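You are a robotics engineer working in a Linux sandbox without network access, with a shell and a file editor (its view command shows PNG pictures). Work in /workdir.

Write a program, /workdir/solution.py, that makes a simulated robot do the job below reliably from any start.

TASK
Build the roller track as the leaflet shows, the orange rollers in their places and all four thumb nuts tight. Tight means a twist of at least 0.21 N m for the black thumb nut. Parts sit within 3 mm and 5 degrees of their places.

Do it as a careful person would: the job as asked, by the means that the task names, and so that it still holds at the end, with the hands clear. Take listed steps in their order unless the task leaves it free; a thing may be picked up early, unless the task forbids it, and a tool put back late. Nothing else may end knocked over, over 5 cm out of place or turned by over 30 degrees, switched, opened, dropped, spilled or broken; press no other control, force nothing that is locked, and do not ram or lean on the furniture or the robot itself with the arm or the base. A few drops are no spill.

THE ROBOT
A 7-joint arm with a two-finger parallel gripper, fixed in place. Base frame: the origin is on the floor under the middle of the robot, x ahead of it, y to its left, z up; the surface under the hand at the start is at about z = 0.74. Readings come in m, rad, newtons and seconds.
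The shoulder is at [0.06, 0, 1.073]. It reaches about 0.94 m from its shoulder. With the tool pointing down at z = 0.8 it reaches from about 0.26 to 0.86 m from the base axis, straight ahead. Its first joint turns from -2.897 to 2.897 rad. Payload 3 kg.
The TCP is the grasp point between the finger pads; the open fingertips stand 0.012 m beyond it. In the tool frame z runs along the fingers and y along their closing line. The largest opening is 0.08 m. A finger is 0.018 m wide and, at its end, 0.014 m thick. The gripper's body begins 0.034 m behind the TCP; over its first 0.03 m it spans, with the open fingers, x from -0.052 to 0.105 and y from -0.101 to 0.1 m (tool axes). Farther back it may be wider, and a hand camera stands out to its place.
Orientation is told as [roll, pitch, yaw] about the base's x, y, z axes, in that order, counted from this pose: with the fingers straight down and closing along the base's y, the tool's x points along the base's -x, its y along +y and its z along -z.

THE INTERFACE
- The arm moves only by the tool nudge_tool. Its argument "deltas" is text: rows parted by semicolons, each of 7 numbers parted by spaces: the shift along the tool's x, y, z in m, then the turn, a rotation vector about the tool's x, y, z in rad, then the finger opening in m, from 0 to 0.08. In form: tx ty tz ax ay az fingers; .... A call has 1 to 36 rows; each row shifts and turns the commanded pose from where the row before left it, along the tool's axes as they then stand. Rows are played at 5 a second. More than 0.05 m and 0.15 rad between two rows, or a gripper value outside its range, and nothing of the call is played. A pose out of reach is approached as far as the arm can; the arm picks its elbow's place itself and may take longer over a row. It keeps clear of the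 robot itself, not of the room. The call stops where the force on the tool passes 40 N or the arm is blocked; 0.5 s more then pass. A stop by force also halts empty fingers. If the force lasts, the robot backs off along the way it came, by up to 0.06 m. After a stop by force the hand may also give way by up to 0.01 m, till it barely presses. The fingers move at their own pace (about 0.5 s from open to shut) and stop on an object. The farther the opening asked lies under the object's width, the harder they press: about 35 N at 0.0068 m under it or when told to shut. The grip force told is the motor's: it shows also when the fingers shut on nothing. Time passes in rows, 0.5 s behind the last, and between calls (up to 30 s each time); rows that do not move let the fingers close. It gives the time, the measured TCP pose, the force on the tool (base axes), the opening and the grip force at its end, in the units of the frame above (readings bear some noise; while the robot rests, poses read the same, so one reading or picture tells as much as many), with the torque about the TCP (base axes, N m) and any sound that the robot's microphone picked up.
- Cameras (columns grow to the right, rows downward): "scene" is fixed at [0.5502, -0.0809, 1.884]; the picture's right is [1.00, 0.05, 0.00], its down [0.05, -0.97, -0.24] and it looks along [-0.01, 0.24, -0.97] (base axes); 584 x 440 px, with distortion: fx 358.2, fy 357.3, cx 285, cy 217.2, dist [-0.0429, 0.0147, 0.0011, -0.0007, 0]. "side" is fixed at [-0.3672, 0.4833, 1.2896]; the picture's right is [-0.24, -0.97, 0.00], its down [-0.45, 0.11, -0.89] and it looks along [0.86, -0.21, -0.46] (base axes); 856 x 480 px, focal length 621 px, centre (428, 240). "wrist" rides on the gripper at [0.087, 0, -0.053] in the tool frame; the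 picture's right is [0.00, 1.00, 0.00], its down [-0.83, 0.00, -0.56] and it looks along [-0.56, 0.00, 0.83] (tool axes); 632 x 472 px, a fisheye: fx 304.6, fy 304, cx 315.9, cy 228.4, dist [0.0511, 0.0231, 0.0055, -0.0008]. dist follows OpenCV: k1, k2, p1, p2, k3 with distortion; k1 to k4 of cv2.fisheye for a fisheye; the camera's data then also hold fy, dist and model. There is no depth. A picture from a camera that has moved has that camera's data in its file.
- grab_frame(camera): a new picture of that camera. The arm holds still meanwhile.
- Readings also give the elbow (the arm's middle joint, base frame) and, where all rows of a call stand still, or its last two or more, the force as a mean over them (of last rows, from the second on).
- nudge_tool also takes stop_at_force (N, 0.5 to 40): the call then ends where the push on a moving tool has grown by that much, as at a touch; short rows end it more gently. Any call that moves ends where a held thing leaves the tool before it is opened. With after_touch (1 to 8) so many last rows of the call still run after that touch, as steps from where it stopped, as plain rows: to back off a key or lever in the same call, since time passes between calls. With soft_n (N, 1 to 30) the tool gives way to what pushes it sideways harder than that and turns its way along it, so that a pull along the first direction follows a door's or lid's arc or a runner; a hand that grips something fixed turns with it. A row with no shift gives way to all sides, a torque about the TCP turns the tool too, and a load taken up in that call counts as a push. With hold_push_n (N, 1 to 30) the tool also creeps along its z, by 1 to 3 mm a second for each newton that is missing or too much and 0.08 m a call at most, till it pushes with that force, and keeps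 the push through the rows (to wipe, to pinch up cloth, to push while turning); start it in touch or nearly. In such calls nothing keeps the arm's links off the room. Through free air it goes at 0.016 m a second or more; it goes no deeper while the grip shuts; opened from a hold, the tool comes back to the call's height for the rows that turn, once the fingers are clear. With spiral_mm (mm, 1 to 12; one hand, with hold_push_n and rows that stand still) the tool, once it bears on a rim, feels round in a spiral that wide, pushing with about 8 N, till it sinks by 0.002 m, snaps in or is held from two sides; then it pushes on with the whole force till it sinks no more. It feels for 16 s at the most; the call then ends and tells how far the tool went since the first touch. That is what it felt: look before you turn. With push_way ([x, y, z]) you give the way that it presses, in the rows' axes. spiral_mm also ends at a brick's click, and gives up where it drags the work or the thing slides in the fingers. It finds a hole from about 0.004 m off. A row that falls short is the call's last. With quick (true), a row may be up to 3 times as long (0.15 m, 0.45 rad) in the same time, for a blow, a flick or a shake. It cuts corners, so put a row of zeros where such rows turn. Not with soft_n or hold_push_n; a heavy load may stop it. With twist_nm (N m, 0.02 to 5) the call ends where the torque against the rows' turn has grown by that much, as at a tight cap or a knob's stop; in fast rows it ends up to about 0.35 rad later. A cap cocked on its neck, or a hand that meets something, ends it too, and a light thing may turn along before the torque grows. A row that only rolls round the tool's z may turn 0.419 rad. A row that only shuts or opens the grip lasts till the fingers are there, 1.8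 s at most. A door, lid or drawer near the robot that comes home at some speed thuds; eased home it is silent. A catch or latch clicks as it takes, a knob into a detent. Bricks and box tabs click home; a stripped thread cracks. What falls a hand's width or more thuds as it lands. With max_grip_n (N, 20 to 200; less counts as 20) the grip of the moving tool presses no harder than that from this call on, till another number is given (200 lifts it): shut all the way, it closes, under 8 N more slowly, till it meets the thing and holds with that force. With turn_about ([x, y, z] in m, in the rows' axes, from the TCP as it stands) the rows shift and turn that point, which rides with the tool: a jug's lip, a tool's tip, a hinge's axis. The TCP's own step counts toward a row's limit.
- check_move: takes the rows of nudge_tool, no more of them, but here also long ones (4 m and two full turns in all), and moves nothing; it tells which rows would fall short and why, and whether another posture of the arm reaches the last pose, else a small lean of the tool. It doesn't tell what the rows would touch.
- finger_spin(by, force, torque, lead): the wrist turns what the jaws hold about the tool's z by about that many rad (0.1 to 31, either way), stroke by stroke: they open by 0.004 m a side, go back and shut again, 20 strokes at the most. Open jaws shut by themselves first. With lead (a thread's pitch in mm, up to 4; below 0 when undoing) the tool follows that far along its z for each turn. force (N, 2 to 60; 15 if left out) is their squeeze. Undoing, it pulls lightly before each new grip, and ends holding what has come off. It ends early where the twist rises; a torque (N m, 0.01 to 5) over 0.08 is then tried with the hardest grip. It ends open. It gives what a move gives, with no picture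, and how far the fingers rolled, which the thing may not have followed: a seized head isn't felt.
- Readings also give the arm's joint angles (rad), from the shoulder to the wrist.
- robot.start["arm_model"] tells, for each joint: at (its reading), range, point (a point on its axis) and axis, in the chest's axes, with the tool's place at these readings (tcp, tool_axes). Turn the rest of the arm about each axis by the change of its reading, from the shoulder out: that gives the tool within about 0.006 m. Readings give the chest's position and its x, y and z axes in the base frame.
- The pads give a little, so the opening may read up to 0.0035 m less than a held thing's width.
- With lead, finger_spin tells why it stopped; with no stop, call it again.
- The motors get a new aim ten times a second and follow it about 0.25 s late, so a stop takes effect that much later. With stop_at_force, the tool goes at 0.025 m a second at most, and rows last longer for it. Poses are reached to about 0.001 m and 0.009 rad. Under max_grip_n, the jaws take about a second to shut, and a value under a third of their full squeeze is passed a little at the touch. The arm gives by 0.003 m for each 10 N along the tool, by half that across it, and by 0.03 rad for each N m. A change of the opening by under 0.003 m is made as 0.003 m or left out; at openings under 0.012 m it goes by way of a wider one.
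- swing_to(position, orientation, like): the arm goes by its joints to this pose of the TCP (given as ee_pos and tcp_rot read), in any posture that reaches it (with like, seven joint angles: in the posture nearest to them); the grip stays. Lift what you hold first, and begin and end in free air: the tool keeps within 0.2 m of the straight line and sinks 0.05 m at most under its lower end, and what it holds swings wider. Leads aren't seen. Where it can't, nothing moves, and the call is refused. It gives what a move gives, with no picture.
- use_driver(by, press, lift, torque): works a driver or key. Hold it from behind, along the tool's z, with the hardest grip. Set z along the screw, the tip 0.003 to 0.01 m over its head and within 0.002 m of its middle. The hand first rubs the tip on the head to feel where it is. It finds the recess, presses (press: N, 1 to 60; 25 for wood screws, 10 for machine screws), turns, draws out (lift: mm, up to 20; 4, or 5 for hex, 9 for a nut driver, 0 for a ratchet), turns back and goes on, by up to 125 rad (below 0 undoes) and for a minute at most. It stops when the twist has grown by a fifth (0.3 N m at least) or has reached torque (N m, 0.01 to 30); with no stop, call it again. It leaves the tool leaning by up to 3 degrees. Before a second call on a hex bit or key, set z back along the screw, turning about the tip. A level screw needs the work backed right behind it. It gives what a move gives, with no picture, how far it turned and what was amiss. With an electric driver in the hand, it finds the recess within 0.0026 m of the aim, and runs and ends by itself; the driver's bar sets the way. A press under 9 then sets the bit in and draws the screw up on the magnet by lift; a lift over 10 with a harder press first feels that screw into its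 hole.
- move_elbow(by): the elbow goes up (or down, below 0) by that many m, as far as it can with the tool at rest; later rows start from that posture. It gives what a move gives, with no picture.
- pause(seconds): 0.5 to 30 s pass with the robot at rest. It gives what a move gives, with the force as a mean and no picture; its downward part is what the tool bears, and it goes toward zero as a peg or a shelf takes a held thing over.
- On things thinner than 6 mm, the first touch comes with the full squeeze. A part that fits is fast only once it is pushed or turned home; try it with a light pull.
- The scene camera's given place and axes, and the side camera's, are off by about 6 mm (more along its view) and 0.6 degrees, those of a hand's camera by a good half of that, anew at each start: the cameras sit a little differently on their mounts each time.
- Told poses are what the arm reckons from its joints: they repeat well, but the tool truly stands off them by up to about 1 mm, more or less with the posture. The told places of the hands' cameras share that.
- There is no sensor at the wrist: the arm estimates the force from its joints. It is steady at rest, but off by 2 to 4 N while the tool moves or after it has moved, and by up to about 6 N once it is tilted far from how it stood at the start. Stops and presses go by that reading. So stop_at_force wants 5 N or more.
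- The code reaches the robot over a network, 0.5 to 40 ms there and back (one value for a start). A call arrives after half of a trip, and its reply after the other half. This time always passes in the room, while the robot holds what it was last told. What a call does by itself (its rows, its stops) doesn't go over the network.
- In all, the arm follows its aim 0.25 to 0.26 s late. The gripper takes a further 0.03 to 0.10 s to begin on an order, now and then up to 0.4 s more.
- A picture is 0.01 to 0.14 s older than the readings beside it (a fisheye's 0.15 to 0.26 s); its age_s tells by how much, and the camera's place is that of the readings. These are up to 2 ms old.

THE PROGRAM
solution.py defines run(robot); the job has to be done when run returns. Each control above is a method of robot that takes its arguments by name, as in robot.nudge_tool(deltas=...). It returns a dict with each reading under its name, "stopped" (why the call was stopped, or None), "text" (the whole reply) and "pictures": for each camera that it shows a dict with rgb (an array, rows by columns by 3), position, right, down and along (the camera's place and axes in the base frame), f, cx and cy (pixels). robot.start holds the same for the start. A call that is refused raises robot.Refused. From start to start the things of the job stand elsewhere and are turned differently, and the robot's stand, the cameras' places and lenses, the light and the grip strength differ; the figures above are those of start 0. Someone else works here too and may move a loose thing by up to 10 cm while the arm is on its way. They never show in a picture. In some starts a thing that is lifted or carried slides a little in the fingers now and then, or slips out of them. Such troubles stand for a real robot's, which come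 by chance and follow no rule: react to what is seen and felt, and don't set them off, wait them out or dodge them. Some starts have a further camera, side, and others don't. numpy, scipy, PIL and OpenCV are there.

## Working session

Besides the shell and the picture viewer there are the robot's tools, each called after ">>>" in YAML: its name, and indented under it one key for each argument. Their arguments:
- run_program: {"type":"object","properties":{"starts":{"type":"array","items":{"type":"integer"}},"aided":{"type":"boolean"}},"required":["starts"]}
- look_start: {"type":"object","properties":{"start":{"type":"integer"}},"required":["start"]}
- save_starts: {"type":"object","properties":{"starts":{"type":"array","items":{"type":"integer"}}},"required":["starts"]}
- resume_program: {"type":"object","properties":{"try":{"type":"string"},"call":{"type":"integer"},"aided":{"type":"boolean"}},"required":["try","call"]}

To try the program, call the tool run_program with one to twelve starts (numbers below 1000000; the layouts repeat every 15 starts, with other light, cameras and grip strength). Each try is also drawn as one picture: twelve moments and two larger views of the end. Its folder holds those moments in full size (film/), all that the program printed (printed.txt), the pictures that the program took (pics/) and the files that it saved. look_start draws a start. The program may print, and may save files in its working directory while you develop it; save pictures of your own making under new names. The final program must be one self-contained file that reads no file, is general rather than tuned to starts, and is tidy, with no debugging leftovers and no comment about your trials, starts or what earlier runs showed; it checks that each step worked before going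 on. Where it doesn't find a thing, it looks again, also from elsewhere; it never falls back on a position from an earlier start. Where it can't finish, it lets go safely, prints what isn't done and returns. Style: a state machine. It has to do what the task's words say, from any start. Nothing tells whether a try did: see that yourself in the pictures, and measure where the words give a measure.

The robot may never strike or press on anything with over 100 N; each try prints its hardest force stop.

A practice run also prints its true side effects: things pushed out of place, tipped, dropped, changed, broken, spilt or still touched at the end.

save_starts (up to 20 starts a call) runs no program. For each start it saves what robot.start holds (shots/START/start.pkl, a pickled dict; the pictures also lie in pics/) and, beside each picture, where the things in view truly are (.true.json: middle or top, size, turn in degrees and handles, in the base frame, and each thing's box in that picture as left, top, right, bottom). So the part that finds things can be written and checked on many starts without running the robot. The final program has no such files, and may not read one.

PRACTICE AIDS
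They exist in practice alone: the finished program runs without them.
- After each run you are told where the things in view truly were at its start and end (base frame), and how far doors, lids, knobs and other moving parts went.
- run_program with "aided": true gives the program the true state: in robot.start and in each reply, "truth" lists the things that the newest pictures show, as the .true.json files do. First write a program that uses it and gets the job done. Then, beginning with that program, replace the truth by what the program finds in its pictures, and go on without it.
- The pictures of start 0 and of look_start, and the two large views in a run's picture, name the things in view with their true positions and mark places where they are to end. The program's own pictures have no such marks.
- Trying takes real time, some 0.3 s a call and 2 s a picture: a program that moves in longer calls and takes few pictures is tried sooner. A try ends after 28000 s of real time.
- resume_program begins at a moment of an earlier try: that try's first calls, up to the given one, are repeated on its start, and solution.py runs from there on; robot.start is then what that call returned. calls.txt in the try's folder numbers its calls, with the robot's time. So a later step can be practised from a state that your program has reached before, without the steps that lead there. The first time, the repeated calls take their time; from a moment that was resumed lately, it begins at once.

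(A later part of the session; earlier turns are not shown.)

```bash
cd /workdir && cat src/a_geometry.py src/b_view.py
```

```text
import copy
from dataclasses import dataclass, field
from functools import cached_property

import cv2
import numpy as np
from scipy.ndimage import map_coordinates, maximum_filter
from scipy.spatial.transform import Rotation

# ------------------------------------------------------------------ geometry

X, Y, Z = np.eye(3)
DEG = np.pi / 180
FINGERS_DOWN = np.diag([-1.0, 1.0, -1.0])


def turn(vector):
    return Rotation.from_rotvec(vector).as_matrix()


def turn_of(matrix):
    return Rotation.from_matrix(matrix).as_rotvec()


def pose(place=(0, 0, 0), axes=np.eye(3)):
    result = np.eye(4)
    result[:3, :3], result[:3, 3] = axes, place
    return result


def flat_pose(place, yaw):
    return pose(place, turn(Z * yaw))


def inverse(a):
    return pose(-a[:3, :3].T @ a[:3, 3], a[:3, :3].T)


def apply(a, points):
    return np.asarray(points) @ a[:3, :3].T + a[:3, 3]


def shifted(a, step):
    return pose(a[:3, 3] + step, a[:3, :3])


def changed(a, step):
    """The pose after a shift and a turn along and about its own axes."""
    return a @ pose(step[:3], turn(step[3:6]))


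def yaw_of(a):
    return np.arctan2(a[1, 0], a[0, 0])


def wrap(angle):
    return (angle + np.pi) % (2 * np.pi) - np.pi


def heading(yaw):
    return np.array([np.cos(yaw), np.sin(yaw), 0.0])


def unit(vectors):
    return vectors / np.maximum(np.linalg.norm(vectors, axis=-1, keepdims=True), 1e-12)


def gap(a, b):
    """The level distance between two points."""
    return float(np.hypot(a[0] - b[0], a[1] - b[1]))


def hand_axes(yaw, tilt=0.0, lean=0.0):
    """Tool axes: the camera faces along yaw, tilt raises its side, lean swings the fingers to the left."""
    return turn(Z * yaw) @ turn(X * lean) @ turn(Y * tilt) @ FINGERS_DOWN


@dataclass
class Box:
    pose: np.ndarray
    half: np.ndarray

    @staticmethod
    def spanning(xs, ys, zs):
        ends = np.array([xs, ys, zs], float)
        return Box(pose(ends.mean(1)), abs(ends[:, 1] - ends[:, 0]) / 2)

    def at(self, carrier):
        return Box(carrier @ self.pose, self.half)

    def grown(self, margin):
        return Box(self.pose, self.half + margin)

    def distance(self, points):
        """Signed distances of the points from the surface."""
        over = abs(apply(inverse(self.pose), points)) - self.half
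        return np.linalg.norm(np.maximum(over, 0), axis=-1) + np.minimum(over.max(-1), 0)

    def blocks(self, eye, points, beyond=1.0):
        """Which sight lines from the eye to the points, prolonged by that factor, meet the box."""
        into = inverse(self.pose)
        start = apply(into, eye)
        way = apply(into, points) - start
        way = np.where(abs(way) < 1e-12, 1e-12, way)
        a, b = (-self.half - start) / way, (self.half - start) / way
        enter, leave = np.minimum(a, b).max(-1), np.maximum(a, b).min(-1)
        return (enter < leave) & (enter < beyond) & (leave > 0)

    def skin(self, step):
        """Points all over the surface."""
        grid = np.stack(np.meshgrid(*[np.linspace(-h, h, int(2 * h / step) + 2) for h in self.half]), -1)
        grid = grid.reshape(-1, 3)
        return apply(self.pose, grid[np.isclose(abs(grid), self.half).any(1)])


def hidden(boxes, eye, points, beyond=1.0):
    result = np.zeros(np.shape(points)[:-1], bool)
    for box in boxes:
        result |= box.blocks(eye, points, beyond)
    return result


# ------------------------------------------------------------------ the robot's build

SHOULDER = np.array([0.06, 0.0, 1.073])
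FINGERTIP = 0.012
CAMERA_IN_HAND = pose([0.0866, 0.0, -0.0532], np.array([[0, -0.827, -0.5622], [1, 0, 0], [0, -0.5622, 0.827]]))
HAND_BODY = [Box.spanning((-0.023, 0.023), (-0.102, 0.102), (-0.050, -0.034)),
             Box.spanning((-0.029, 0.029), (-0.104, 0.104), (-0.100, -0.050))]
HAND_FITTINGS = [Box.spanning((-0.053, -0.025), (-0.018, 0.018), (-0.085, -0.041)),
                 Box.spanning((0.073, 0.114), (-0.015, 0.015), (-0.087, -0.046)),
                 Box.spanning((0.025, 0.080), (-0.008, 0.008), (-0.100, -0.068)),
                 Box.spanning((-0.050, 0.050), (-0.050, 0.050), (-0.220, -0.100))]


def finger_boxes(opening):
    boxes = []
    for side in (-1, 1):
        for thick, ys, zs in ((0.009, (0.0, 0.0145), (-0.006, FINGERTIP)), (0.010, (0.006, 0.021), (-0.015, -0.004)),
                              (0.011, (0.012, 0.027), (-0.034, -0.013))):
            boxes.append(Box.spanning((-thick, thick), side * (opening / 2 + np.array(ys)), zs))
    return boxes


def reach_left(tool):
    """How much farther the arm could stretch at this pose of the tool."""
    wrist = tool[:3, 3] - 0.207 * tool[:3, 2] - SHOULDER
    along = wrist @ tool[:3, 2]
    return 0.7194 - np.hypot(np.sqrt(wrist @ wrist - along ** 2) - 0.088, along)


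def bearing(place):
    """The direction from the shoulder to a place."""
    return np.arctan2(place[1] - SHOULDER[1], place[0] - SHOULDER[0])


def wrist_turn(tool):
    """How far the hand is turned from facing away from the shoulder, counted the way its last joint can go."""
    across = tool[:3, 1]
    facing = np.arctan2(-across[0], across[1]) - bearing(tool[:3, 3] - 0.207 * tool[:3, 2])
    return wrap(facing - 0.785) + 0.785


# ------------------------------------------------------------------ pictures and edge fitting

BLUE = (-1.0, 0.0, 1.0)
YELLOW = (0.0, 1.0, -1.6)
RED = (1.0, -2.0, 0.0)
BRIGHT = (0.5, 0.5, 0.5)
ANY = (0.0, 0.0, 0.0)


class View:
    """A picture with its camera. For the wrist camera, mount is its true pose within its told pose."""

    def __init__(self, picture, mount=np.eye(4), opening=None):
        axes = np.array([picture["right"], picture["down"], picture["along"]], float).T
        self.told = pose(picture["position"], Rotation.from_matrix(axes).as_matrix())
        self.pose = self.told @ mount
        self.focal = np.array([picture["f"], picture.get("fy", picture["f"])], float)
        self.centre = np.array([picture["cx"], picture["cy"]], float)
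        self.dist = np.array(picture.get("dist", np.zeros(5)), float)
        self.fisheye = picture.get("model") == "fisheye"
        self.image = cv2.GaussianBlur(np.asarray(picture["rgb"], np.float32), (0, 0), 0.7)
        self.tool = None if opening is None else self.told @ inverse(CAMERA_IN_HAND)
        self.opening = opening
        self.covers = []
        if opening is not None:
            self.covers = [box.grown(0.0008).at(self.tool) for box in finger_boxes(opening)]
            self.covers += [box.grown(0.002).at(self.tool) for box in HAND_BODY]

    @property
    def eye(self):
        return self.pose[:3, 3]

    @cached_property
    def clear(self):
        """For each pixel, whether it shows the room rather than the hand."""
        mask = self.holds(np.dstack(np.meshgrid(*map(np.arange, self.image.shape[1::-1])))).astype(np.uint8)
        for box in self.covers:
            skin = box.skin(0.008)
            pixels = self.project(skin[apply(inverse(self.pose), skin)[:, 2] > 0])
            cv2.fillConvexPoly(mask, cv2.convexHull(pixels.astype(np.int32)), 0)
        return mask

    def moved(self, new_pose):
        other = copy.copy(self)
        other.pose = new_pose
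        return other

    def project(self, points):
        x, y, z = np.moveaxis(apply(inverse(self.pose), points), -1, 0)
        k = self.dist
        if self.fisheye:
            radius = np.hypot(x, y) + 1e-12
            angle = np.minimum(np.arctan2(radius, z), 1.5)
            scale = angle * np.polyval([k[3], k[2], k[1], k[0], 1], angle ** 2) / radius
            a, b = x * scale, y * scale
        else:
            z = np.maximum(z, 0.6 * np.hypot(x, y) + 1e-6)
            a, b = x / z, y / z
            r2 = a * a + b * b
            scale = np.polyval([k[4], k[1], k[0], 1], r2)
            a, b = (a * scale + 2 * k[2] * a * b + k[3] * (r2 + 2 * a * a),
                    b * scale + k[2] * (r2 + 2 * b * b) + 2 * k[3] * a * b)
        return np.stack([a, b], -1) * self.focal + self.centre

    def holds(self, pixels, border=3):
        """Which pixels lie within the picture."""
        size = np.array(self.image.shape[1::-1])
        inside = ((pixels > border) & (pixels < size - 1 - border)).all(-1)
        if self.fisheye:
            inside &= np.linalg.norm(pixels - self.centre, axis=-1) < 1.17 * self.focal[0] - border
        return inside

    def sees(self, points, covers=()):
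        return self.holds(self.project(points)) & ~hidden([*self.covers, *covers], self.eye, points)

    def colours(self, pixels):
        pixels = np.asarray(pixels)
        return np.stack([map_coordinates(self.image[..., c], [pixels[..., 1], pixels[..., 0]], order=1,
                                         mode="nearest") for c in range(3)], -1)


@dataclass
class Edges:
    """Sample points on a shape's visible edges, in its own axes."""
    points: np.ndarray
    along: np.ndarray
    inward: np.ndarray
    colour: np.ndarray   # the mix of red, green and blue that is stronger on the inward side, or ANY
    group: np.ndarray

    @staticmethod
    def line(a, b, inward, count, colour=ANY, group=0):
        a, b = np.array(a, float), np.array(b, float)
        share = (np.arange(count)[:, None] + 0.7) / (count + 0.4)
        return Edges(a + share * (b - a), np.tile(unit(b - a), (count, 1)), np.tile(inward, (count, 1)),
                     np.tile(colour, (count, 1)), np.full(count, group))

    @staticmethod
    def circle(middle, axis, radius, count, colour=ANY, group=0, side=0):
        """A rim. Inward is toward its middle or, with side, along its axis."""
        u = unit(np.cross(axis, Y))
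        angle = (np.arange(count)[:, None] + 0.5) * 2 * np.pi / count
        spoke = np.cos(angle) * u + np.sin(angle) * np.cross(axis, u)
        return Edges(middle + radius * spoke, np.cross(axis, spoke), np.tile(side * axis, (count, 1)) if side else -spoke,
                     np.tile(colour, (count, 1)), np.full(count, group))

    @staticmethod
    def flanks(eye, axis, ends, radius, count, colour=ANY, groups=(0, 1)):
        """The two outlines of a cylinder about an axis through the origin."""
        toward = eye - (eye @ axis) * axis
        cosine = min(radius / max(np.linalg.norm(toward), 1e-6), 0.99)
        lines = []
        for sign, group in zip((-1, 1), groups):
            spoke = cosine * unit(toward) + sign * np.sqrt(1 - cosine ** 2) * np.cross(axis, unit(toward))
            lines.append(Edges.line(ends[0] * axis + radius * spoke, ends[1] * axis + radius * spoke, -spoke, count,
                                    colour, group))
        return Edges.joined(lines)

    @staticmethod
    def joined(parts):
        return Edges(*[np.concatenate(values) for values in zip(*[vars(part).values() for part in parts])])

    def only(self, keep):
        return Edges(*[values[keep] for values in vars(self).values()])

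    def outward(self, eye):
        """Directions across the edges and across the sight lines, pointing off the inward side."""
        across = unit(np.cross(self.points - eye, self.along))
        return across * -np.sign((across * self.inward).sum(1))[:, None]


def edges_in_view(view, outline, place, covers=()):
    """The edges that the view shows of a shape at this pose, with their pixels and outward normals."""
    eye = apply(inverse(place), view.eye)
    edges = outline(eye)
    outward = edges.outward(eye)
    margin = outward * np.linalg.norm(edges.points - eye, axis=1)[:, None] * 2 / view.focal[0]
    keep = view.sees(apply(place, edges.points + margin), covers) & view.sees(apply(place, edges.points - margin), covers)
    edges, outward = edges.only(keep), outward[keep]
    pixels = view.project(apply(place, edges.points))
    normals = unit(view.project(apply(place, edges.points + 1e-4 * edges.along)) - pixels)[:, ::-1] * [1, -1]
    normals *= np.sign(((view.project(apply(place, edges.points + 1e-4 * outward)) - pixels) * normals).sum(1))[:, None]
    return edges, pixels, normals


def edge_strength(view, edges, pixels, normals, reach):
    """How much like its edge the picture looks across each sample point: offsets in pixels, and strengths."""
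    offsets = np.arange(-reach - 1, reach + 1.01, 0.5)
    spots = pixels[:, None] + offsets[None, :, None] * normals[:, None]
    sideways = normals[:, None, ::-1] * [1, -1]
    profile = sum(view.colours(spots + k * sideways) for k in (-1, 0, 1)) / 3
    drop = profile[:, :-4] - profile[:, 4:]
    level = (profile[:, :-4] + profile[:, 4:]).mean(-1) / 2
    strength = np.where(edges.colour.any(1)[:, None], np.einsum("nsc,nc->ns", drop, edges.colour),
                        np.linalg.norm(drop, axis=-1))
    return offsets[2:-2], strength / np.sqrt(level + 20) * view.holds(spots[:, 2:-2], 1)


@dataclass
class Matches:
    edges: Edges
    pixels: np.ndarray
    normals: np.ndarray
    weights: np.ndarray

    def misses(self, view, place):
        return ((view.project(apply(place, self.edges.points)) - self.pixels) * self.normals).sum(1)


def match_edges(view, outline, place, reach, covers=()):
    """For each visible sample point, the best edge in the picture within reach pixels of it."""
    edges, pixels, normals = edges_in_view(view, outline, place, covers)
    offsets, strength = edge_strength(view, edges, pixels, normals, reach + 0.5)
    left, middle, right = strength[:, :-2], strength[:, 1:-1], strength[:, 2:]
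    peaks = np.where((middle >= left) & (middle > right), middle, 0)
    best = np.argmax(peaks * np.exp(-0.5 * (offsets[1:-1] / reach) ** 2), axis=1)
    a, b, c, height = (values[np.arange(len(best)), best] for values in (left, middle, right, peaks))
    found = offsets[1:-1][best] + np.clip(0.25 * (a - c) / np.minimum(a - 2 * b + c, -1e-9), -0.5, 0.5)
    return Matches(edges, pixels + found[:, None] * normals, normals, np.clip(height - 0.4, 0, 1))


def solve(misses, weights, start, spread, noise):
    """Robust least squares. misses(x) are in pixels, and x is held to zero with these standard deviations."""
    x = start.copy()
    now = misses(x)
    slopes = np.stack([(misses(x + 1e-5 * step) - now) / 1e-5 for step in np.eye(len(x))], 1)
    for _ in range(6):
        rest = now + slopes @ (x - start)
        trust = weights / (1 + (rest / noise) ** 2) ** 2
        normal = slopes.T @ (slopes * trust[:, None]) + np.diag(1 / spread ** 2)
        x -= np.linalg.solve(normal, slopes.T @ (trust * rest) + x / spread ** 2)
    return x, np.sqrt(np.diag(np.linalg.inv(normal)))


@dataclass
class Fit:
    pose: np.ndarray
    doubt: np.ndarray    # standard deviations of its shifts and turns
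    hits: np.ndarray     # for each sample point, how well an edge lies on it
    groups: np.ndarray

    def share(self, *groups):
        """The share of the visible sample points (of these groups) that lie on an edge."""
        hits = self.hits[np.isin(self.groups, groups)] if groups else self.hits
        return float(hits.sum() / max(len(hits), 4))


def fit_pose(views, outline, guess, spread, reaches=(6, 4, 2.5, 1.5, 1.5), covers=(), start=None):
    """Lays a shape's edges onto the pictures. It may leave the guess by spread along and about its own axes."""
    x = np.zeros(6) if start is None else np.array(start, float)
    spread = np.maximum(spread, 1e-6)
    for reach in reaches:
        matches = [match_edges(view, outline, changed(guess, x), reach, covers) for view in views]
        weights = np.concatenate([m.weights for m in matches])

        def misses(step):
            return np.concatenate([m.misses(view, changed(guess, step)) for m, view in zip(matches, views)])

        x, doubt = solve(misses, weights, x, spread, 0.6 * reach)
    hits = np.minimum(2 * weights, 1) * (abs(misses(x)) < 1.2)
    return Fit(changed(guess, x), doubt, hits, np.concatenate([m.edges.group for m in matches]))


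def search_pose(view, outline, guess, steps, covers=(), reach=40):
    """Scores many small changes of a pose (rows of steps) by the edges that they meet, group by group."""
    edges, pixels, normals = edges_in_view(view, outline, guess, covers)
    if len(pixels) < 5:
        return np.zeros(len(steps))
    offsets, strength = edge_strength(view, edges, pixels, normals, reach)
    strength = np.tanh(np.maximum(maximum_filter(strength, (1, 3)), 0) / 2.5)
    slopes = np.stack([((view.project(apply(changed(guess, 1e-4 * step), edges.points)) - pixels) * normals).sum(1)
                       for step in np.eye(6)]) / 1e-4
    index = np.clip(np.round((steps @ slopes - offsets[0]) * 2).astype(int), 0, len(offsets) - 1)
    met = strength[np.arange(len(pixels)), index]
    weights = 1 / np.sqrt(np.bincount(edges.group)[edges.group] + 4)
    return met @ weights / weights.sum()


def step_grid(**ranges):
    """Rows of pose changes, such as x=(limit, step), for the shifts x, y, z and the turns roll, pitch, yaw."""
    axes = []
    for name in ("x", "y", "z", "roll", "pitch", "yaw"):
        limit, step = ranges.get(name, (0, 1))
        axes.append(np.arange(-round(limit / step), round(limit / step) + 1) * step)
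    return np.stack(np.meshgrid(*axes), -1).reshape(-1, 6)
```

```bash
cd /workdir && cat src/c_shapes.py src/d_arm.py src/e_map.py
```

```text
# ------------------------------------------------------------------ the track's frame

TABLE = 0.740
# The frame's own axes: the origin lies in the middle of its bars' top faces, x runs toward the end stop's slot.
FRAME_HEIGHT = 0.045
FRAME_END, BAR_INNER, BAR_OUTER, BAR_DEPTH = 0.161, 0.092, 0.114, 0.041
NOTCHES = -0.009 + 0.044 * np.arange(-3, 4)
SLOT = 0.149
STUDS = [np.array([x, y, 0.0]) for y in (-0.103, 0.103) for x in (-0.119, 0.101)]
STUD_TOP = 0.054
BARS = [Box.spanning((-FRAME_END, FRAME_END), (side * BAR_INNER, side * BAR_OUTER), (-BAR_DEPTH, 0)) for side in (-1, 1)]
STUD_BOXES = [Box(pose(stud + Z * STUD_TOP / 2), np.array([0.0045, 0.0045, STUD_TOP / 2])) for stud in STUDS]
CROSS_BARS = [Box.spanning((x - 0.0125, x + 0.0125), (-BAR_INNER, BAR_INNER), (-0.041, -0.024)) for x in (-0.119, 0.101)]
LONG_EDGE, END_EDGE, NOTCH_EDGE, SLOT_EDGE = range(4)


def frame_edges():
    lines = []
    cuts = [-FRAME_END, *[x + side * 0.0043 for x in NOTCHES for side in (-1, 1)], SLOT - 0.0043]
    for s in (-1, 1):
        inner, outer = s * BAR_INNER, s * BAR_OUTER
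        lines.append(Edges.line((-FRAME_END, outer, 0), (cuts[-1], outer, 0), (0, -s, -1), 50, BLUE))
        for y, way in ((inner, s), (outer, -s)):
            lines.append(Edges.line((-FRAME_END, y, -BAR_DEPTH), (FRAME_END, y, -BAR_DEPTH), (0, way, 1), 50, BLUE))
        for a, b in zip(cuts[::2], cuts[1::2]):
            lines.append(Edges.line((a, inner, 0), (b, inner, 0), (0, s, -1), 5, BLUE))
        for x, way in ((-FRAME_END, 1), (FRAME_END, -1)):
            for z, up in ((0, -1), (-BAR_DEPTH, 1)):
                lines.append(Edges.line((x, inner, z), (x, outer, z), (way, 0, up), 7, BLUE, END_EDGE))
            for y, across in ((inner, s), (outer, -s)):
                lines.append(Edges.line((x, y, -BAR_DEPTH), (x, y, 0), (way, across, 0), 10, BLUE, END_EDGE))
        for way in (-1, 1):
            for x in NOTCHES + way * 0.0043:
                lines.append(Edges.line((x, inner, 0), (x, s * 0.104, 0), way * X, 3, (0, 0, 1), NOTCH_EDGE))
            x = SLOT + way * 0.0039
            lines.append(Edges.line((x, inner, 0), (x, outer, 0), way * X, 6, (0, 0, 1), SLOT_EDGE))
    return Edges.joined(lines)


FRAME_EDGES = frame_edges()


def frame_outline(eye):
    """The blue bars' outline, and the rims of the notch walls that face the eye."""
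    edges = FRAME_EDGES
    sight = edges.points - eye
    beside = edges.outward(eye)
    outline = ~hidden(BARS, eye, edges.points + 0.0002 * beside, 9)
    outline &= ~hidden(BARS, eye, edges.points + 0.01 * np.linalg.norm(sight, axis=1)[:, None] * beside, 9)
    facing = (sight * edges.inward).sum(1) > 0.25 * abs(sight[:, 2])
    keep = np.where(edges.group < NOTCH_EDGE, outline, facing)
    return edges.only(keep & ~hidden(STUD_BOXES + CROSS_BARS, eye, edges.points - 0.002 * unit(sight)))


def calibrate(views, frame):
    """Finds the wrist camera's true mount, and the frame's pose, from pictures of the frame from several sides."""
    spread = np.r_[[0.006] * 3, [0.015] * 3, 0.05, 0.05, 0.01, 0.002, 0.002, 0.1, [0.0003] * 3 * len(views)]
    x = np.zeros(len(spread))

    def placed(x):
        return [view.moved(shifted(changed(view.told, x[:6]), x[12 + 3 * k:15 + 3 * k])) for k, view in enumerate(views)]

    for reach in (9, 6, 4, 2.5, 1.5, 1.5):
        matches = [match_edges(view, frame_outline, changed(frame, x[6:12]), reach) for view in placed(x)]

        def misses(x):
            return np.concatenate([m.misses(view, changed(frame, x[6:12])) for m, view in zip(matches, placed(x))])

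        weights = np.concatenate([m.weights for m in matches])
        x, doubt = solve(misses, weights, x, spread, 0.6 * reach)
    share = np.mean(np.minimum(2 * weights, 1) * (abs(misses(x)) < 1.2))
    return changed(np.eye(4), x[:6]), changed(frame, x[6:12]), share


# ------------------------------------------------------------------ moving the arm

ROW_SHIFT, ROW_TURN, ROWS_PER_CALL = 0.045, 0.14, 36
SHIFT_GRAIN, TURN_GRAIN = 0.0006, 0.005
WIDE = 0.08


def facing(tool):
    """The hand's yaw, counted on through the range of its last joint."""
    return bearing(tool[:3, 3] - 0.207 * tool[:3, 2]) + wrist_turn(tool)


def between(start, goal, share):
    """A pose on the straight way between two, turning the way that the wrist can."""
    first, last = facing(start), facing(goal)
    a, b = turn(-Z * first) @ start[:3, :3], turn(-Z * last) @ goal[:3, :3]
    axes = turn(Z * (first + share * (last - first))) @ a @ turn(share * turn_of(a.T @ b))
    return pose(start[:3, 3] + share * (goal[:3, 3] - start[:3, 3]), axes)


def apart(a, b):
    """How far two poses differ, a tenth of a metre out from their origins."""
    return np.linalg.norm(a[:3, 3] - b[:3, 3]) + 0.1 * np.linalg.norm(a[:3, :3] - b[:3, :3]) / np.sqrt(2)


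def steps_to(start, goal, shift=ROW_SHIFT, angle=ROW_TURN):
    """Evenly spaced poses after start, up to goal."""
    marks = [between(start, goal, share) for share in np.linspace(0, 1, 9)]
    turning = 8 * max(np.linalg.norm(turn_of(a[:3, :3].T @ b[:3, :3])) for a, b in zip(marks, marks[1:]))
    count = int(max(np.linalg.norm(goal[:3, 3] - start[:3, 3]) / shift, turning / angle) - 1e-6) + 1
    return [between(start, goal, (k + 1) / count) for k in range(count)]


class Arm:
    """The robot's readings, and the pose and opening that it was last told to take."""

    def __init__(self, robot):
        self.robot = robot
        self.read(robot.start)
        self.aim = self.tool
        self.opening = WIDE
        self.mount = np.eye(4)

    def read(self, reply):
        self.tool = pose(reply["ee_pos"], Rotation.from_euler("xyz", reply["tcp_rot"]).as_matrix() @ FINGERS_DOWN)
        self.force = np.array(reply["force"], float)
        self.torque = np.array(reply["wrist_torque"], float)
        self.width = reply["width"]
        self.stopped = reply.get("stopped")
        self.text = reply.get("text", "")

    def play(self, poses, **options):
        """Goes through the poses, one a row. Tells whether nothing stopped it."""
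        for first in range(0, len(poses), ROWS_PER_CALL):
            path = [self.aim, *poses[first:first + ROWS_PER_CALL]]
            steps = [inverse(a) @ b for a, b in zip(path, path[1:])]
            steps = [np.r_[step[:3, 3], turn_of(step[:3, :3])] for step in steps]
            rows = [" ".join(f"{value:.6f}" for value in (*step, self.opening)) for step in steps]
            self.read(self.robot.nudge_tool(deltas="; ".join(rows), **options))
            self.aim = path[-1]
            if self.stopped:
                passed = [changed(a, share * step) for a, step in zip(path, steps) for share in np.linspace(0, 1, 21)]
                self.aim = min(passed, key=lambda a: apart(a, self.tool))
                if apart(self.aim, self.tool) > 0.004:
                    self.aim = self.tool
                return False
            if "out of reach" in self.text:
                self.aim = self.tool
                return False
        return True

    def move(self, *goals, opening=None, shift=ROW_SHIFT, angle=ROW_TURN, rest=0, **options):
        """Goes straight from goal to goal, then stands still for rest rows."""
        if opening is not None:
            self.opening = opening
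        poses = [self.aim]
        for goal in goals:
            poses += steps_to(poses[-1], goal, shift, angle)
        return self.play(poses[1:] + [poses[-1]] * rest, **options)

    def settle(self, *goals, **options):
        """Moves through free air and comes to rest at the last goal, as exactly as the arm can."""
        for _ in range(3):
            if not self.move(*goals, rest=3, **options):
                return False
            shift = np.clip(self.aim[:3, 3] - self.tool[:3, 3], -SHIFT_GRAIN, SHIFT_GRAIN)
            twist = np.clip(turn_of(self.aim[:3, :3] @ self.tool[:3, :3].T), -TURN_GRAIN, TURN_GRAIN)
            self.aim = pose(self.tool[:3, 3] + shift, turn(twist) @ self.tool[:3, :3])
            goals = goals[-1:]
            if apart(self.aim, goals[0]) < 0.0003:
                break
        return True

    def look(self):
        picture = self.robot.grab_frame(camera="wrist")["pictures"]["wrist"]
        return View(picture, self.mount, self.width)

# ------------------------------------------------------------------ maps of the table

class Map:
    """A square of the room, as seen from straight above at one height."""

    def __init__(self, middle, half, cell):
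        self.cell = cell
        self.corner = np.array(middle[:2]) - half
        steps = np.arange(int(2 * half / cell) + 1) * cell
        self.grid = np.stack(np.meshgrid(*(self.corner[:, None] + steps)), -1)

    def points(self, height):
        return np.dstack([self.grid, np.full(self.grid.shape[:2], height)])

    def layer(self, view, height):
        """The view's colours at each cell, and where it has any."""
        pixels = view.project(self.points(height)).astype(np.float32)
        colours = cv2.remap(view.image, pixels[..., 0], pixels[..., 1], cv2.INTER_LINEAR)
        seen = cv2.remap(view.clear, pixels[..., 0], pixels[..., 1], cv2.INTER_NEAREST)
        sight = self.points(height) - view.eye
        return colours, seen * (unit(sight)[..., 2] ** 4 / (sight ** 2).sum(-1)).astype(np.float32)

    def blend(self, views, height, feature):
        """A feature of the colours, as a mean over the views in which near and steep ones count most."""
        total = weight = 0
        for view in views:
            colours, seen = self.layer(view, height)
            total, weight = total + seen * feature(colours), weight + seen
        return total / np.maximum(weight, 1e-6)

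    def stencil(self, patches, yaw):
        """A filter from patches (x, y, length, width, weight), each of which gives its weighted mean."""
        size = int(max(np.hypot(abs(x) + a / 2, abs(y) + b / 2) for x, y, a, b, _ in patches) / self.cell) + 1
        u, v = np.meshgrid(*[np.arange(-size, size + 1) * self.cell] * 2)
        u, v = u * np.cos(yaw) + v * np.sin(yaw), v * np.cos(yaw) - u * np.sin(yaw)
        kernel = 0
        for x, y, length, width, weight in patches:
            patch = np.clip((length / 2 - abs(u - x)) / self.cell + 0.5, 0, 1)
            patch *= np.clip((width / 2 - abs(v - y)) / self.cell + 0.5, 0, 1)
            kernel = kernel + weight * patch / patch.sum()
        return kernel.astype(np.float32)

    def matches(self, feature, patches, height, least, spacing, most, yaw_step=3 * DEG):
        """The places, with their scores, where patches that are alike after half a turn fit the feature best."""
        yaws = np.arange(0, np.pi, yaw_step)
        scores = np.array([cv2.filter2D(feature, -1, self.stencil(patches, yaw), borderType=cv2.BORDER_CONSTANT)
                           for yaw in yaws])
        best = scores.max(0)
        rows, columns = np.nonzero((best > least) & (best == maximum_filter(best, int(spacing / self.cell) * 2 + 1)))
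        found = [(float(best[r, c]), flat_pose([*self.grid[r, c], height], yaws[scores[:, r, c].argmax()]))
                 for r, c in zip(rows, columns)]
        return sorted(found, key=lambda match: -match[0])[:most]


def ramp(values, low, high):
    return np.clip((values - low) / (high - low), 0, 1)


def tints(colours):
    """The logarithms of red over green and of blue over green."""
    logs = np.log(colours + 4)
    return logs[..., 0] - logs[..., 1], logs[..., 2] - logs[..., 1]


def blueness(colours):
    red, blue = tints(colours)
    return ramp(blue - red, 0.45, 0.75) * ramp(colours[..., 2], 30, 50)


def find_frame(views):
    """The frame's pose, or None."""
    chart = Map(SHOULDER, 1.0, 0.005)
    patches = [(0, side * 0.103, 0.32, 0.03, 0.5) for side in (-1, 1)] + [(0, 0, 0.32, 0.1, -0.3)]
    blue = chart.blend(views, TABLE + FRAME_HEIGHT - BAR_DEPTH / 2, blueness)
    steps = step_grid(x=(0.03, 0.002), y=(0.016, 0.002), yaw=(4 * DEG, 0.5 * DEG))
    for _, rough in chart.matches(blue, patches, TABLE + FRAME_HEIGHT, 0.45, 0.1, 3):
        fits = []
        for guess in (rough, changed(rough, np.r_[0, 0, 0, Z * np.pi])):
            start = steps[sum(search_pose(view, frame_outline, guess, steps) for view in views).argmax()]
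            fits.append(fit_pose(views[-1:], frame_outline, guess, [0.03, 0.03, 0.01, 0.02, 0.02, 0.1], start=start))
        best = max(fits, key=lambda fit: fit.share(NOTCH_EDGE, SLOT_EDGE))
        if best.share() > 0.5:
            return best
    return None
```

```bash
cd /workdir && cat dev.py devrun.py mk.sh pr.sh ex/common.py t3.py mont.py; cat ex/e7.py
```

```text
import sys,glob,json,pickle,os,time
sys.path.insert(0,'/workdir')
exec(''.join(open(f).read() for f in sorted(glob.glob('/workdir/src/[a-y]_*.py'))))
from mont import mont
np.set_printoptions(suppress=True,linewidth=160)
def pic(path):
    d=json.load(open(path.replace('.png','.json'))); d['rgb']=cv2.imread(path)[...,::-1]; return d
def show(view,items,scale=2,gain=1.5,crop=None,covers=()):
    im=cv2.resize(cv2.convertScaleAbs(view.image[...,::-1],alpha=gain),None,fx=scale,fy=scale,interpolation=cv2.INTER_CUBIC)
    for outline,place in items:
        m=match_edges(view,outline,place,1.5,covers); px=view.project(apply(place,m.edges.points)); ok=(m.weights>0.2)&(abs(m.misses(view,place))<1.2)
        for p,o in zip(px,ok): cv2.circle(im,tuple(np.round(((p+.5)*scale-.5)*8).astype(int).tolist()),9,(0,255,0) if o else (0,0,255),-1,cv2.LINE_AA,3)
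    if crop: im=im[int(crop[1]*scale):int(crop[3]*scale),int(crop[0]*scale):int(crop[2]*scale)]
    return im

# ---- development wrapper
class Logged:
    def __init__(s, robot):
        s._r = robot; s.start = robot.start; s.Refused = robot.Refused; s.n = 0; s.truth = robot.start.get('truth')
    def __getattr__(s, name):
        f = getattr(s._r, name)
        def g(**k):
            s.n += 1
            o = f(**k)
            if o.get('truth'): s.truth = o['truth']
            kk = {a: b for a, b in k.items() if a != 'deltas'}
            if name == 'grab_frame': print(f'   #{s.n} grab', kk)
            elif 'ee_pos' in o:
                print(f'   #{s.n} {name}', len(k.get('deltas', '').split(';')), kk, 't', o['time_s'], o['ee_pos'], o['tcp_rot'], 'F', o['force'], 'T', o['wrist_torque'], 'w', o['width'], o['grasp_force'], 'STOP' if o['stopped'] else '')
                extra = [l for l in o['text'].split('\n') if not l.startswith(('time_s', 'ee_pos', 'tcp_rot', 'force:', 'wrist_torque', 'width', 'grasp_force', 'joint', 'elbow', 'chest', 'truth'))]
                if extra: print('      |', ' | '.join(extra)[:900])
            else: print(f'   #{s.n} {name}', o['text'][:500])
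            return o
        return g
VERBOSE = False
np.set_printoptions(suppress=True, linewidth=200, precision=4)
#!/bin/bash
# experiment build: library + dev wrapper + experiment
cat src/[a-y]_*.py devrun.py "$@" > solution.py
#!/bin/bash
grep -v 'grab\|| mean force: [^|]*$' $1/printed.txt | sed 's/nudge_tool//; s/stop_at_force/saf/; s/stopped in row \([0-9]*\): the force on the tool changed.*/touch row \1/' | cut -c1-${2:-260}
_c = dict(frame=flat_pose([0.5935, 0.3029, 0.7852], -0.7261))
FRAME0 = _c['frame']
def T(p, yaw, tilt=0, lean=0): return pose(p, hand_axes(yaw, tilt, lean))
def up(a, d): return shifted(a, Z * d)
def at_z(a, z): return shifted(a, Z * (z - a[2, 3]))
def truth(r, *names):
    for t in r.truth or []:
        if any(n in t['name'] for n in names):
            c = np.array(t['centre']); print('      TRUTH', t['name'], c, 'in frame', apply(inverse(FRAME0), c), t['yaw'], t['tilt'], t['foot_top_z'])
def pick(a, g, opening, h=0.90, grip=0.0, look=True):
    assert a.settle(at_z(a.aim, max(a.aim[2, 3], h)), at_z(g, h), up(g, 0.04), opening=opening)
    if look: a.look()
    a.move(up(g, 0.02)); a.move(g, stop_at_force=8)
    a.move(opening=grip, rest=1)
    a.move(up(g, 0.03), shift=0.015)
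def place(a, p, opening, h=0.90, above=0.02, below=0.006, look=True, then=None):
    assert a.settle(at_z(a.aim, h), at_z(p, h), up(p, above))
    if look: a.look()
    a.move(up(p, -below), stop_at_force=8, shift=0.003)
    print('   short by', (a.tool[2, 3] - p[2, 3]) * 1e3)
    if then: then()
    a.move(opening=opening, rest=2)
    a.move(up(a.aim, 0.06), rest=3)
    if look: a.look()

def spiral(a, mm=3, n=10):
    a.move(rest=2, hold_push_n=n, spiral_mm=mm, push_way=list(map(float, -a.aim[2, :3])))
    a.aim = a.tool
from dev import *
ims=[]
for s in list(range(30)):
    v=View(pic(f'shots/{s}/pics/000_wrist.png'),opening=0.08)
    t=json.load(open(f'shots/{s}/pics/000_scene.true.json'))['things']; fr=[x for x in t if 'frame' in x['name']][0]
    t0=time.time(); f=find_frame([v])
    if f is None: print(s,None,time.time()-t0); continue
    print(s,((f.pose[:3,3]-fr['centre'])*1e3).round(1),round(wrap(yaw_of(f.pose)-fr['yaw']*DEG)/DEG,1),'%.2f %.2f  %.1fs'%(f.share(),f.share(2,3),time.time()-t0))
cv2.imwrite('v/a.png',(v.image[...,::-1]*(0.4+v.clear[...,None])).astype(np.uint8))
import sys, cv2, numpy as np
def mont(ims, cols, out, scale=1.0):
    ims=[cv2.resize(i,None,fx=scale,fy=scale,interpolation=cv2.INTER_CUBIC if scale>1 else cv2.INTER_AREA) if scale!=1 else i for i in ims]
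    h=max(i.shape[0] for i in ims); w=max(i.shape[1] for i in ims)
    rows=(len(ims)+cols-1)//cols
    M=np.zeros((rows*h,cols*w,3),np.uint8)
    for k,i in enumerate(ims):
        r,c=divmod(k,cols); M[r*h:r*h+i.shape[0],c*w:c*w+i.shape[1]]=i
    cv2.imwrite(out,M)
if __name__=='__main__':
    out=sys.argv[1]; cols=int(sys.argv[2]); sc=float(sys.argv[3])
    ims=[]
    for f in sys.argv[4:]:
        i=cv2.imread(f); cv2.putText(i,f[-28:],(3,14),0,0.45,(0,255,255),1); ims.append(i)
    mont(ims,cols,out,sc)
def run(robot):
    r = Logged(robot); a = Arm(r); tilt = -15 * DEG; a.opening = 0.038
    c = a.tool[:3, 3].copy(); y0 = 0.7
    z = 0.8515
    for k in range(34):
        start = T(np.r_[c[:2], z], y0 + 0.78, tilt); z -= 1.56 * 0.00125 / 2 / np.pi
        end = T(np.r_[c[:2], z], y0 - 0.78, tilt)
        a.move(opening=0.038, rest=1); a.move(start, quick=True, angle=0.4, rest=1)
        a.move(opening=0.025, rest=1)
        if not a.move(end, twist_nm=0.3, angle=0.145): break
    print('SEATED?', k); a.move(rest=4); a.look()
    a.move(opening=0.038, rest=4); a.move(T(np.r_[c[:2], z], y0 + 0.5, tilt), rest=4); a.move(opening=0.0, rest=4)
    for k in range(24):
        a.move(T(np.r_[c[:2], z], y0 + 0.5 - 0.02 * (k + 1) - 0.06 * max(k - 14, 0), tilt), rest=4)
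    a.look()
    a.move(opening=0.04, rest=4); a.move(up(a.aim, 0.05)); a.look(); truth(r, 'frame')
```

View /workdir/start0/pics/000_scene.png

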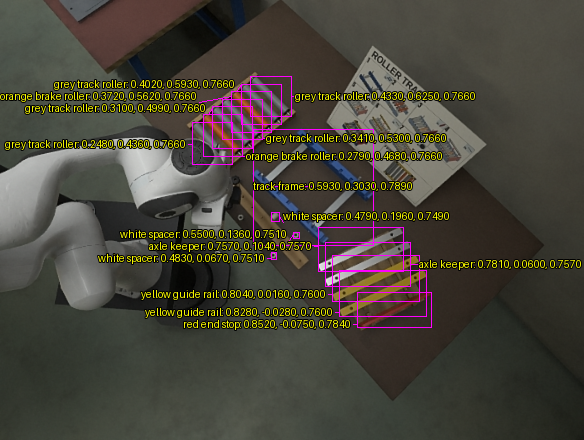

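```bash
cd /workdir && python3 mont.py v/a.png 4 0.8 $(for s in 0 1 2 3 4 5 6 7 8 9 10 11 12 13 14; do echo shots/$s/pics/000_scene.png; done) && python3 mont.py v/b.png 4 0.75 $(for s in 0 1 2 3 4 5 6 7 8 9 10 11 12 13 14; do echo shots/$s/pics/000_wrist.png; done); cat shots/0/pics/000_scene.true.json | head -c 3000
```

```text
{"time_s": 0.0, "things": [{"name": "track frame", "centre": [0.593, 0.303, 0.789], "size": [0.322, 0.228, 0.099], "yaw": -42.0, "tilt": 0, "foot_top_z": [0.74, 0.839], "box": [253, 129, 373, 245]}, {"name": "grey track roller", "centre": [0.248, 0.436, 0.766], "size": [0.028, 0.028, 0.206], "yaw": 46.0, "tilt": 90, "foot_top_z": [0.752, 0.78], "box": [192, 122, 232, 164]}, {"name": "grey track roller", "centre": [0.31, 0.499, 0.766], "size": [0.028, 0.028, 0.206], "yaw": 46.0, "tilt": 90, "foot_top_z": [0.752, 0.78], "box": [212, 106, 252, 148]}, {"name": "grey track roller", "centre": [0.341, 0.53, 0.766], "size": [0.028, 0.028, 0.206], "yaw": 46.0, "tilt": 90, "foot_top_z": [0.752, 0.78], "box": [222, 99, 262, 139]}, {"name": "grey track roller", "centre": [0.402, 0.593, 0.766], "size": [0.028, 0.028, 0.206], "yaw": 46.0, "tilt": 90, "foot_top_z": [0.752, 0.78], "box": [241, 84, 281, 124]}, {"name": "orange brake roller", "centre": [0.279, 0.468, 0.766], "size": [0.028, 0.028, 0.206], "yaw": 46.0, "tilt": 90, "foot_top_z": [0.752, 0.78], "box": [203, 114, 242, 156]}, {"name": "grey track roller", "centre": [0.433, 0.625, 0.766], "size": [0.028, 0.028, 0.206], "yaw": 46.0, "tilt": 90, "foot_top_z": [0.752, 0.78], "box": [250, 76, 291, 116]}, {"name": "orange brake roller", "centre": [0.372, 0.562, 0.766], "size": [0.028, 0.028, 0.206], "yaw": 46.0, "tilt": 90, "foot_top_z": [0.752, 0.78], "box": [231, 91, 271, 132]}, {"name": "axle keeper", "centre":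 [0.757, 0.104, 0.757], "size": [0.29, 0.022, 0.006], "yaw": 28.0, "tilt": 0, "foot_top_z": [0.754, 0.76], "box": [318, 227, 403, 271]}, {"name": "yellow guide rail", "centre": [0.804, 0.016, 0.76], "size": [0.29, 0.022, 0.012], "yaw": 28.0, "tilt": 0, "foot_top_z": [0.754, 0.766], "box": [332, 255, 419, 301]}, {"name": "axle keeper", "centre": [0.781, 0.06, 0.757], "size": [0.29, 0.022, 0.006], "yaw": 28.0, "tilt": 0, "foot_top_z": [0.754, 0.76], "box": [325, 242, 410, 286]}, {"name": "yellow guide rail", "centre": [0.828, -0.028, 0.76], "size": [0.29, 0.022, 0.012], "yaw": 28.0, "tilt": 0, "foot_top_z": [0.754, 0.766], "box": [339, 270, 426, 316]}, {"name": "red end stop", "centre": [0.852, -0.075, 0.784], "size": [0.228, 0.008, 0.075], "yaw": 28.0, "tilt": 0, "foot_top_z": [0.746, 0.821], "box": [357, 292, 431, 327]}, {"name": "white spacer", "centre": [0.483, 0.067, 0.751], "size": [0.018, 0.018, 0.022], "yaw": -81.0, "tilt": 0, "foot_top_z": [0.74, 0.762], "box": [271, 252, 276, 259]}, {"name": "white spacer", "centre": [0.479, 0.196, 0.749], "size": [0.018, 0.018, 0.022], "yaw": -43.0, "tilt": 90, "foot_top_z": [0.738, 0.76], "box": [271, 212, 279, 221]}, {"name": "white spacer", "centre": [0.55, 0.136, 0.751], "size": [0.018, 0.018, 0.022], "yaw": 137.0, "tilt": 0, "foot_top_z": [0.74, 0.762], "box": [293, 232, 299, 238]}]}
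```

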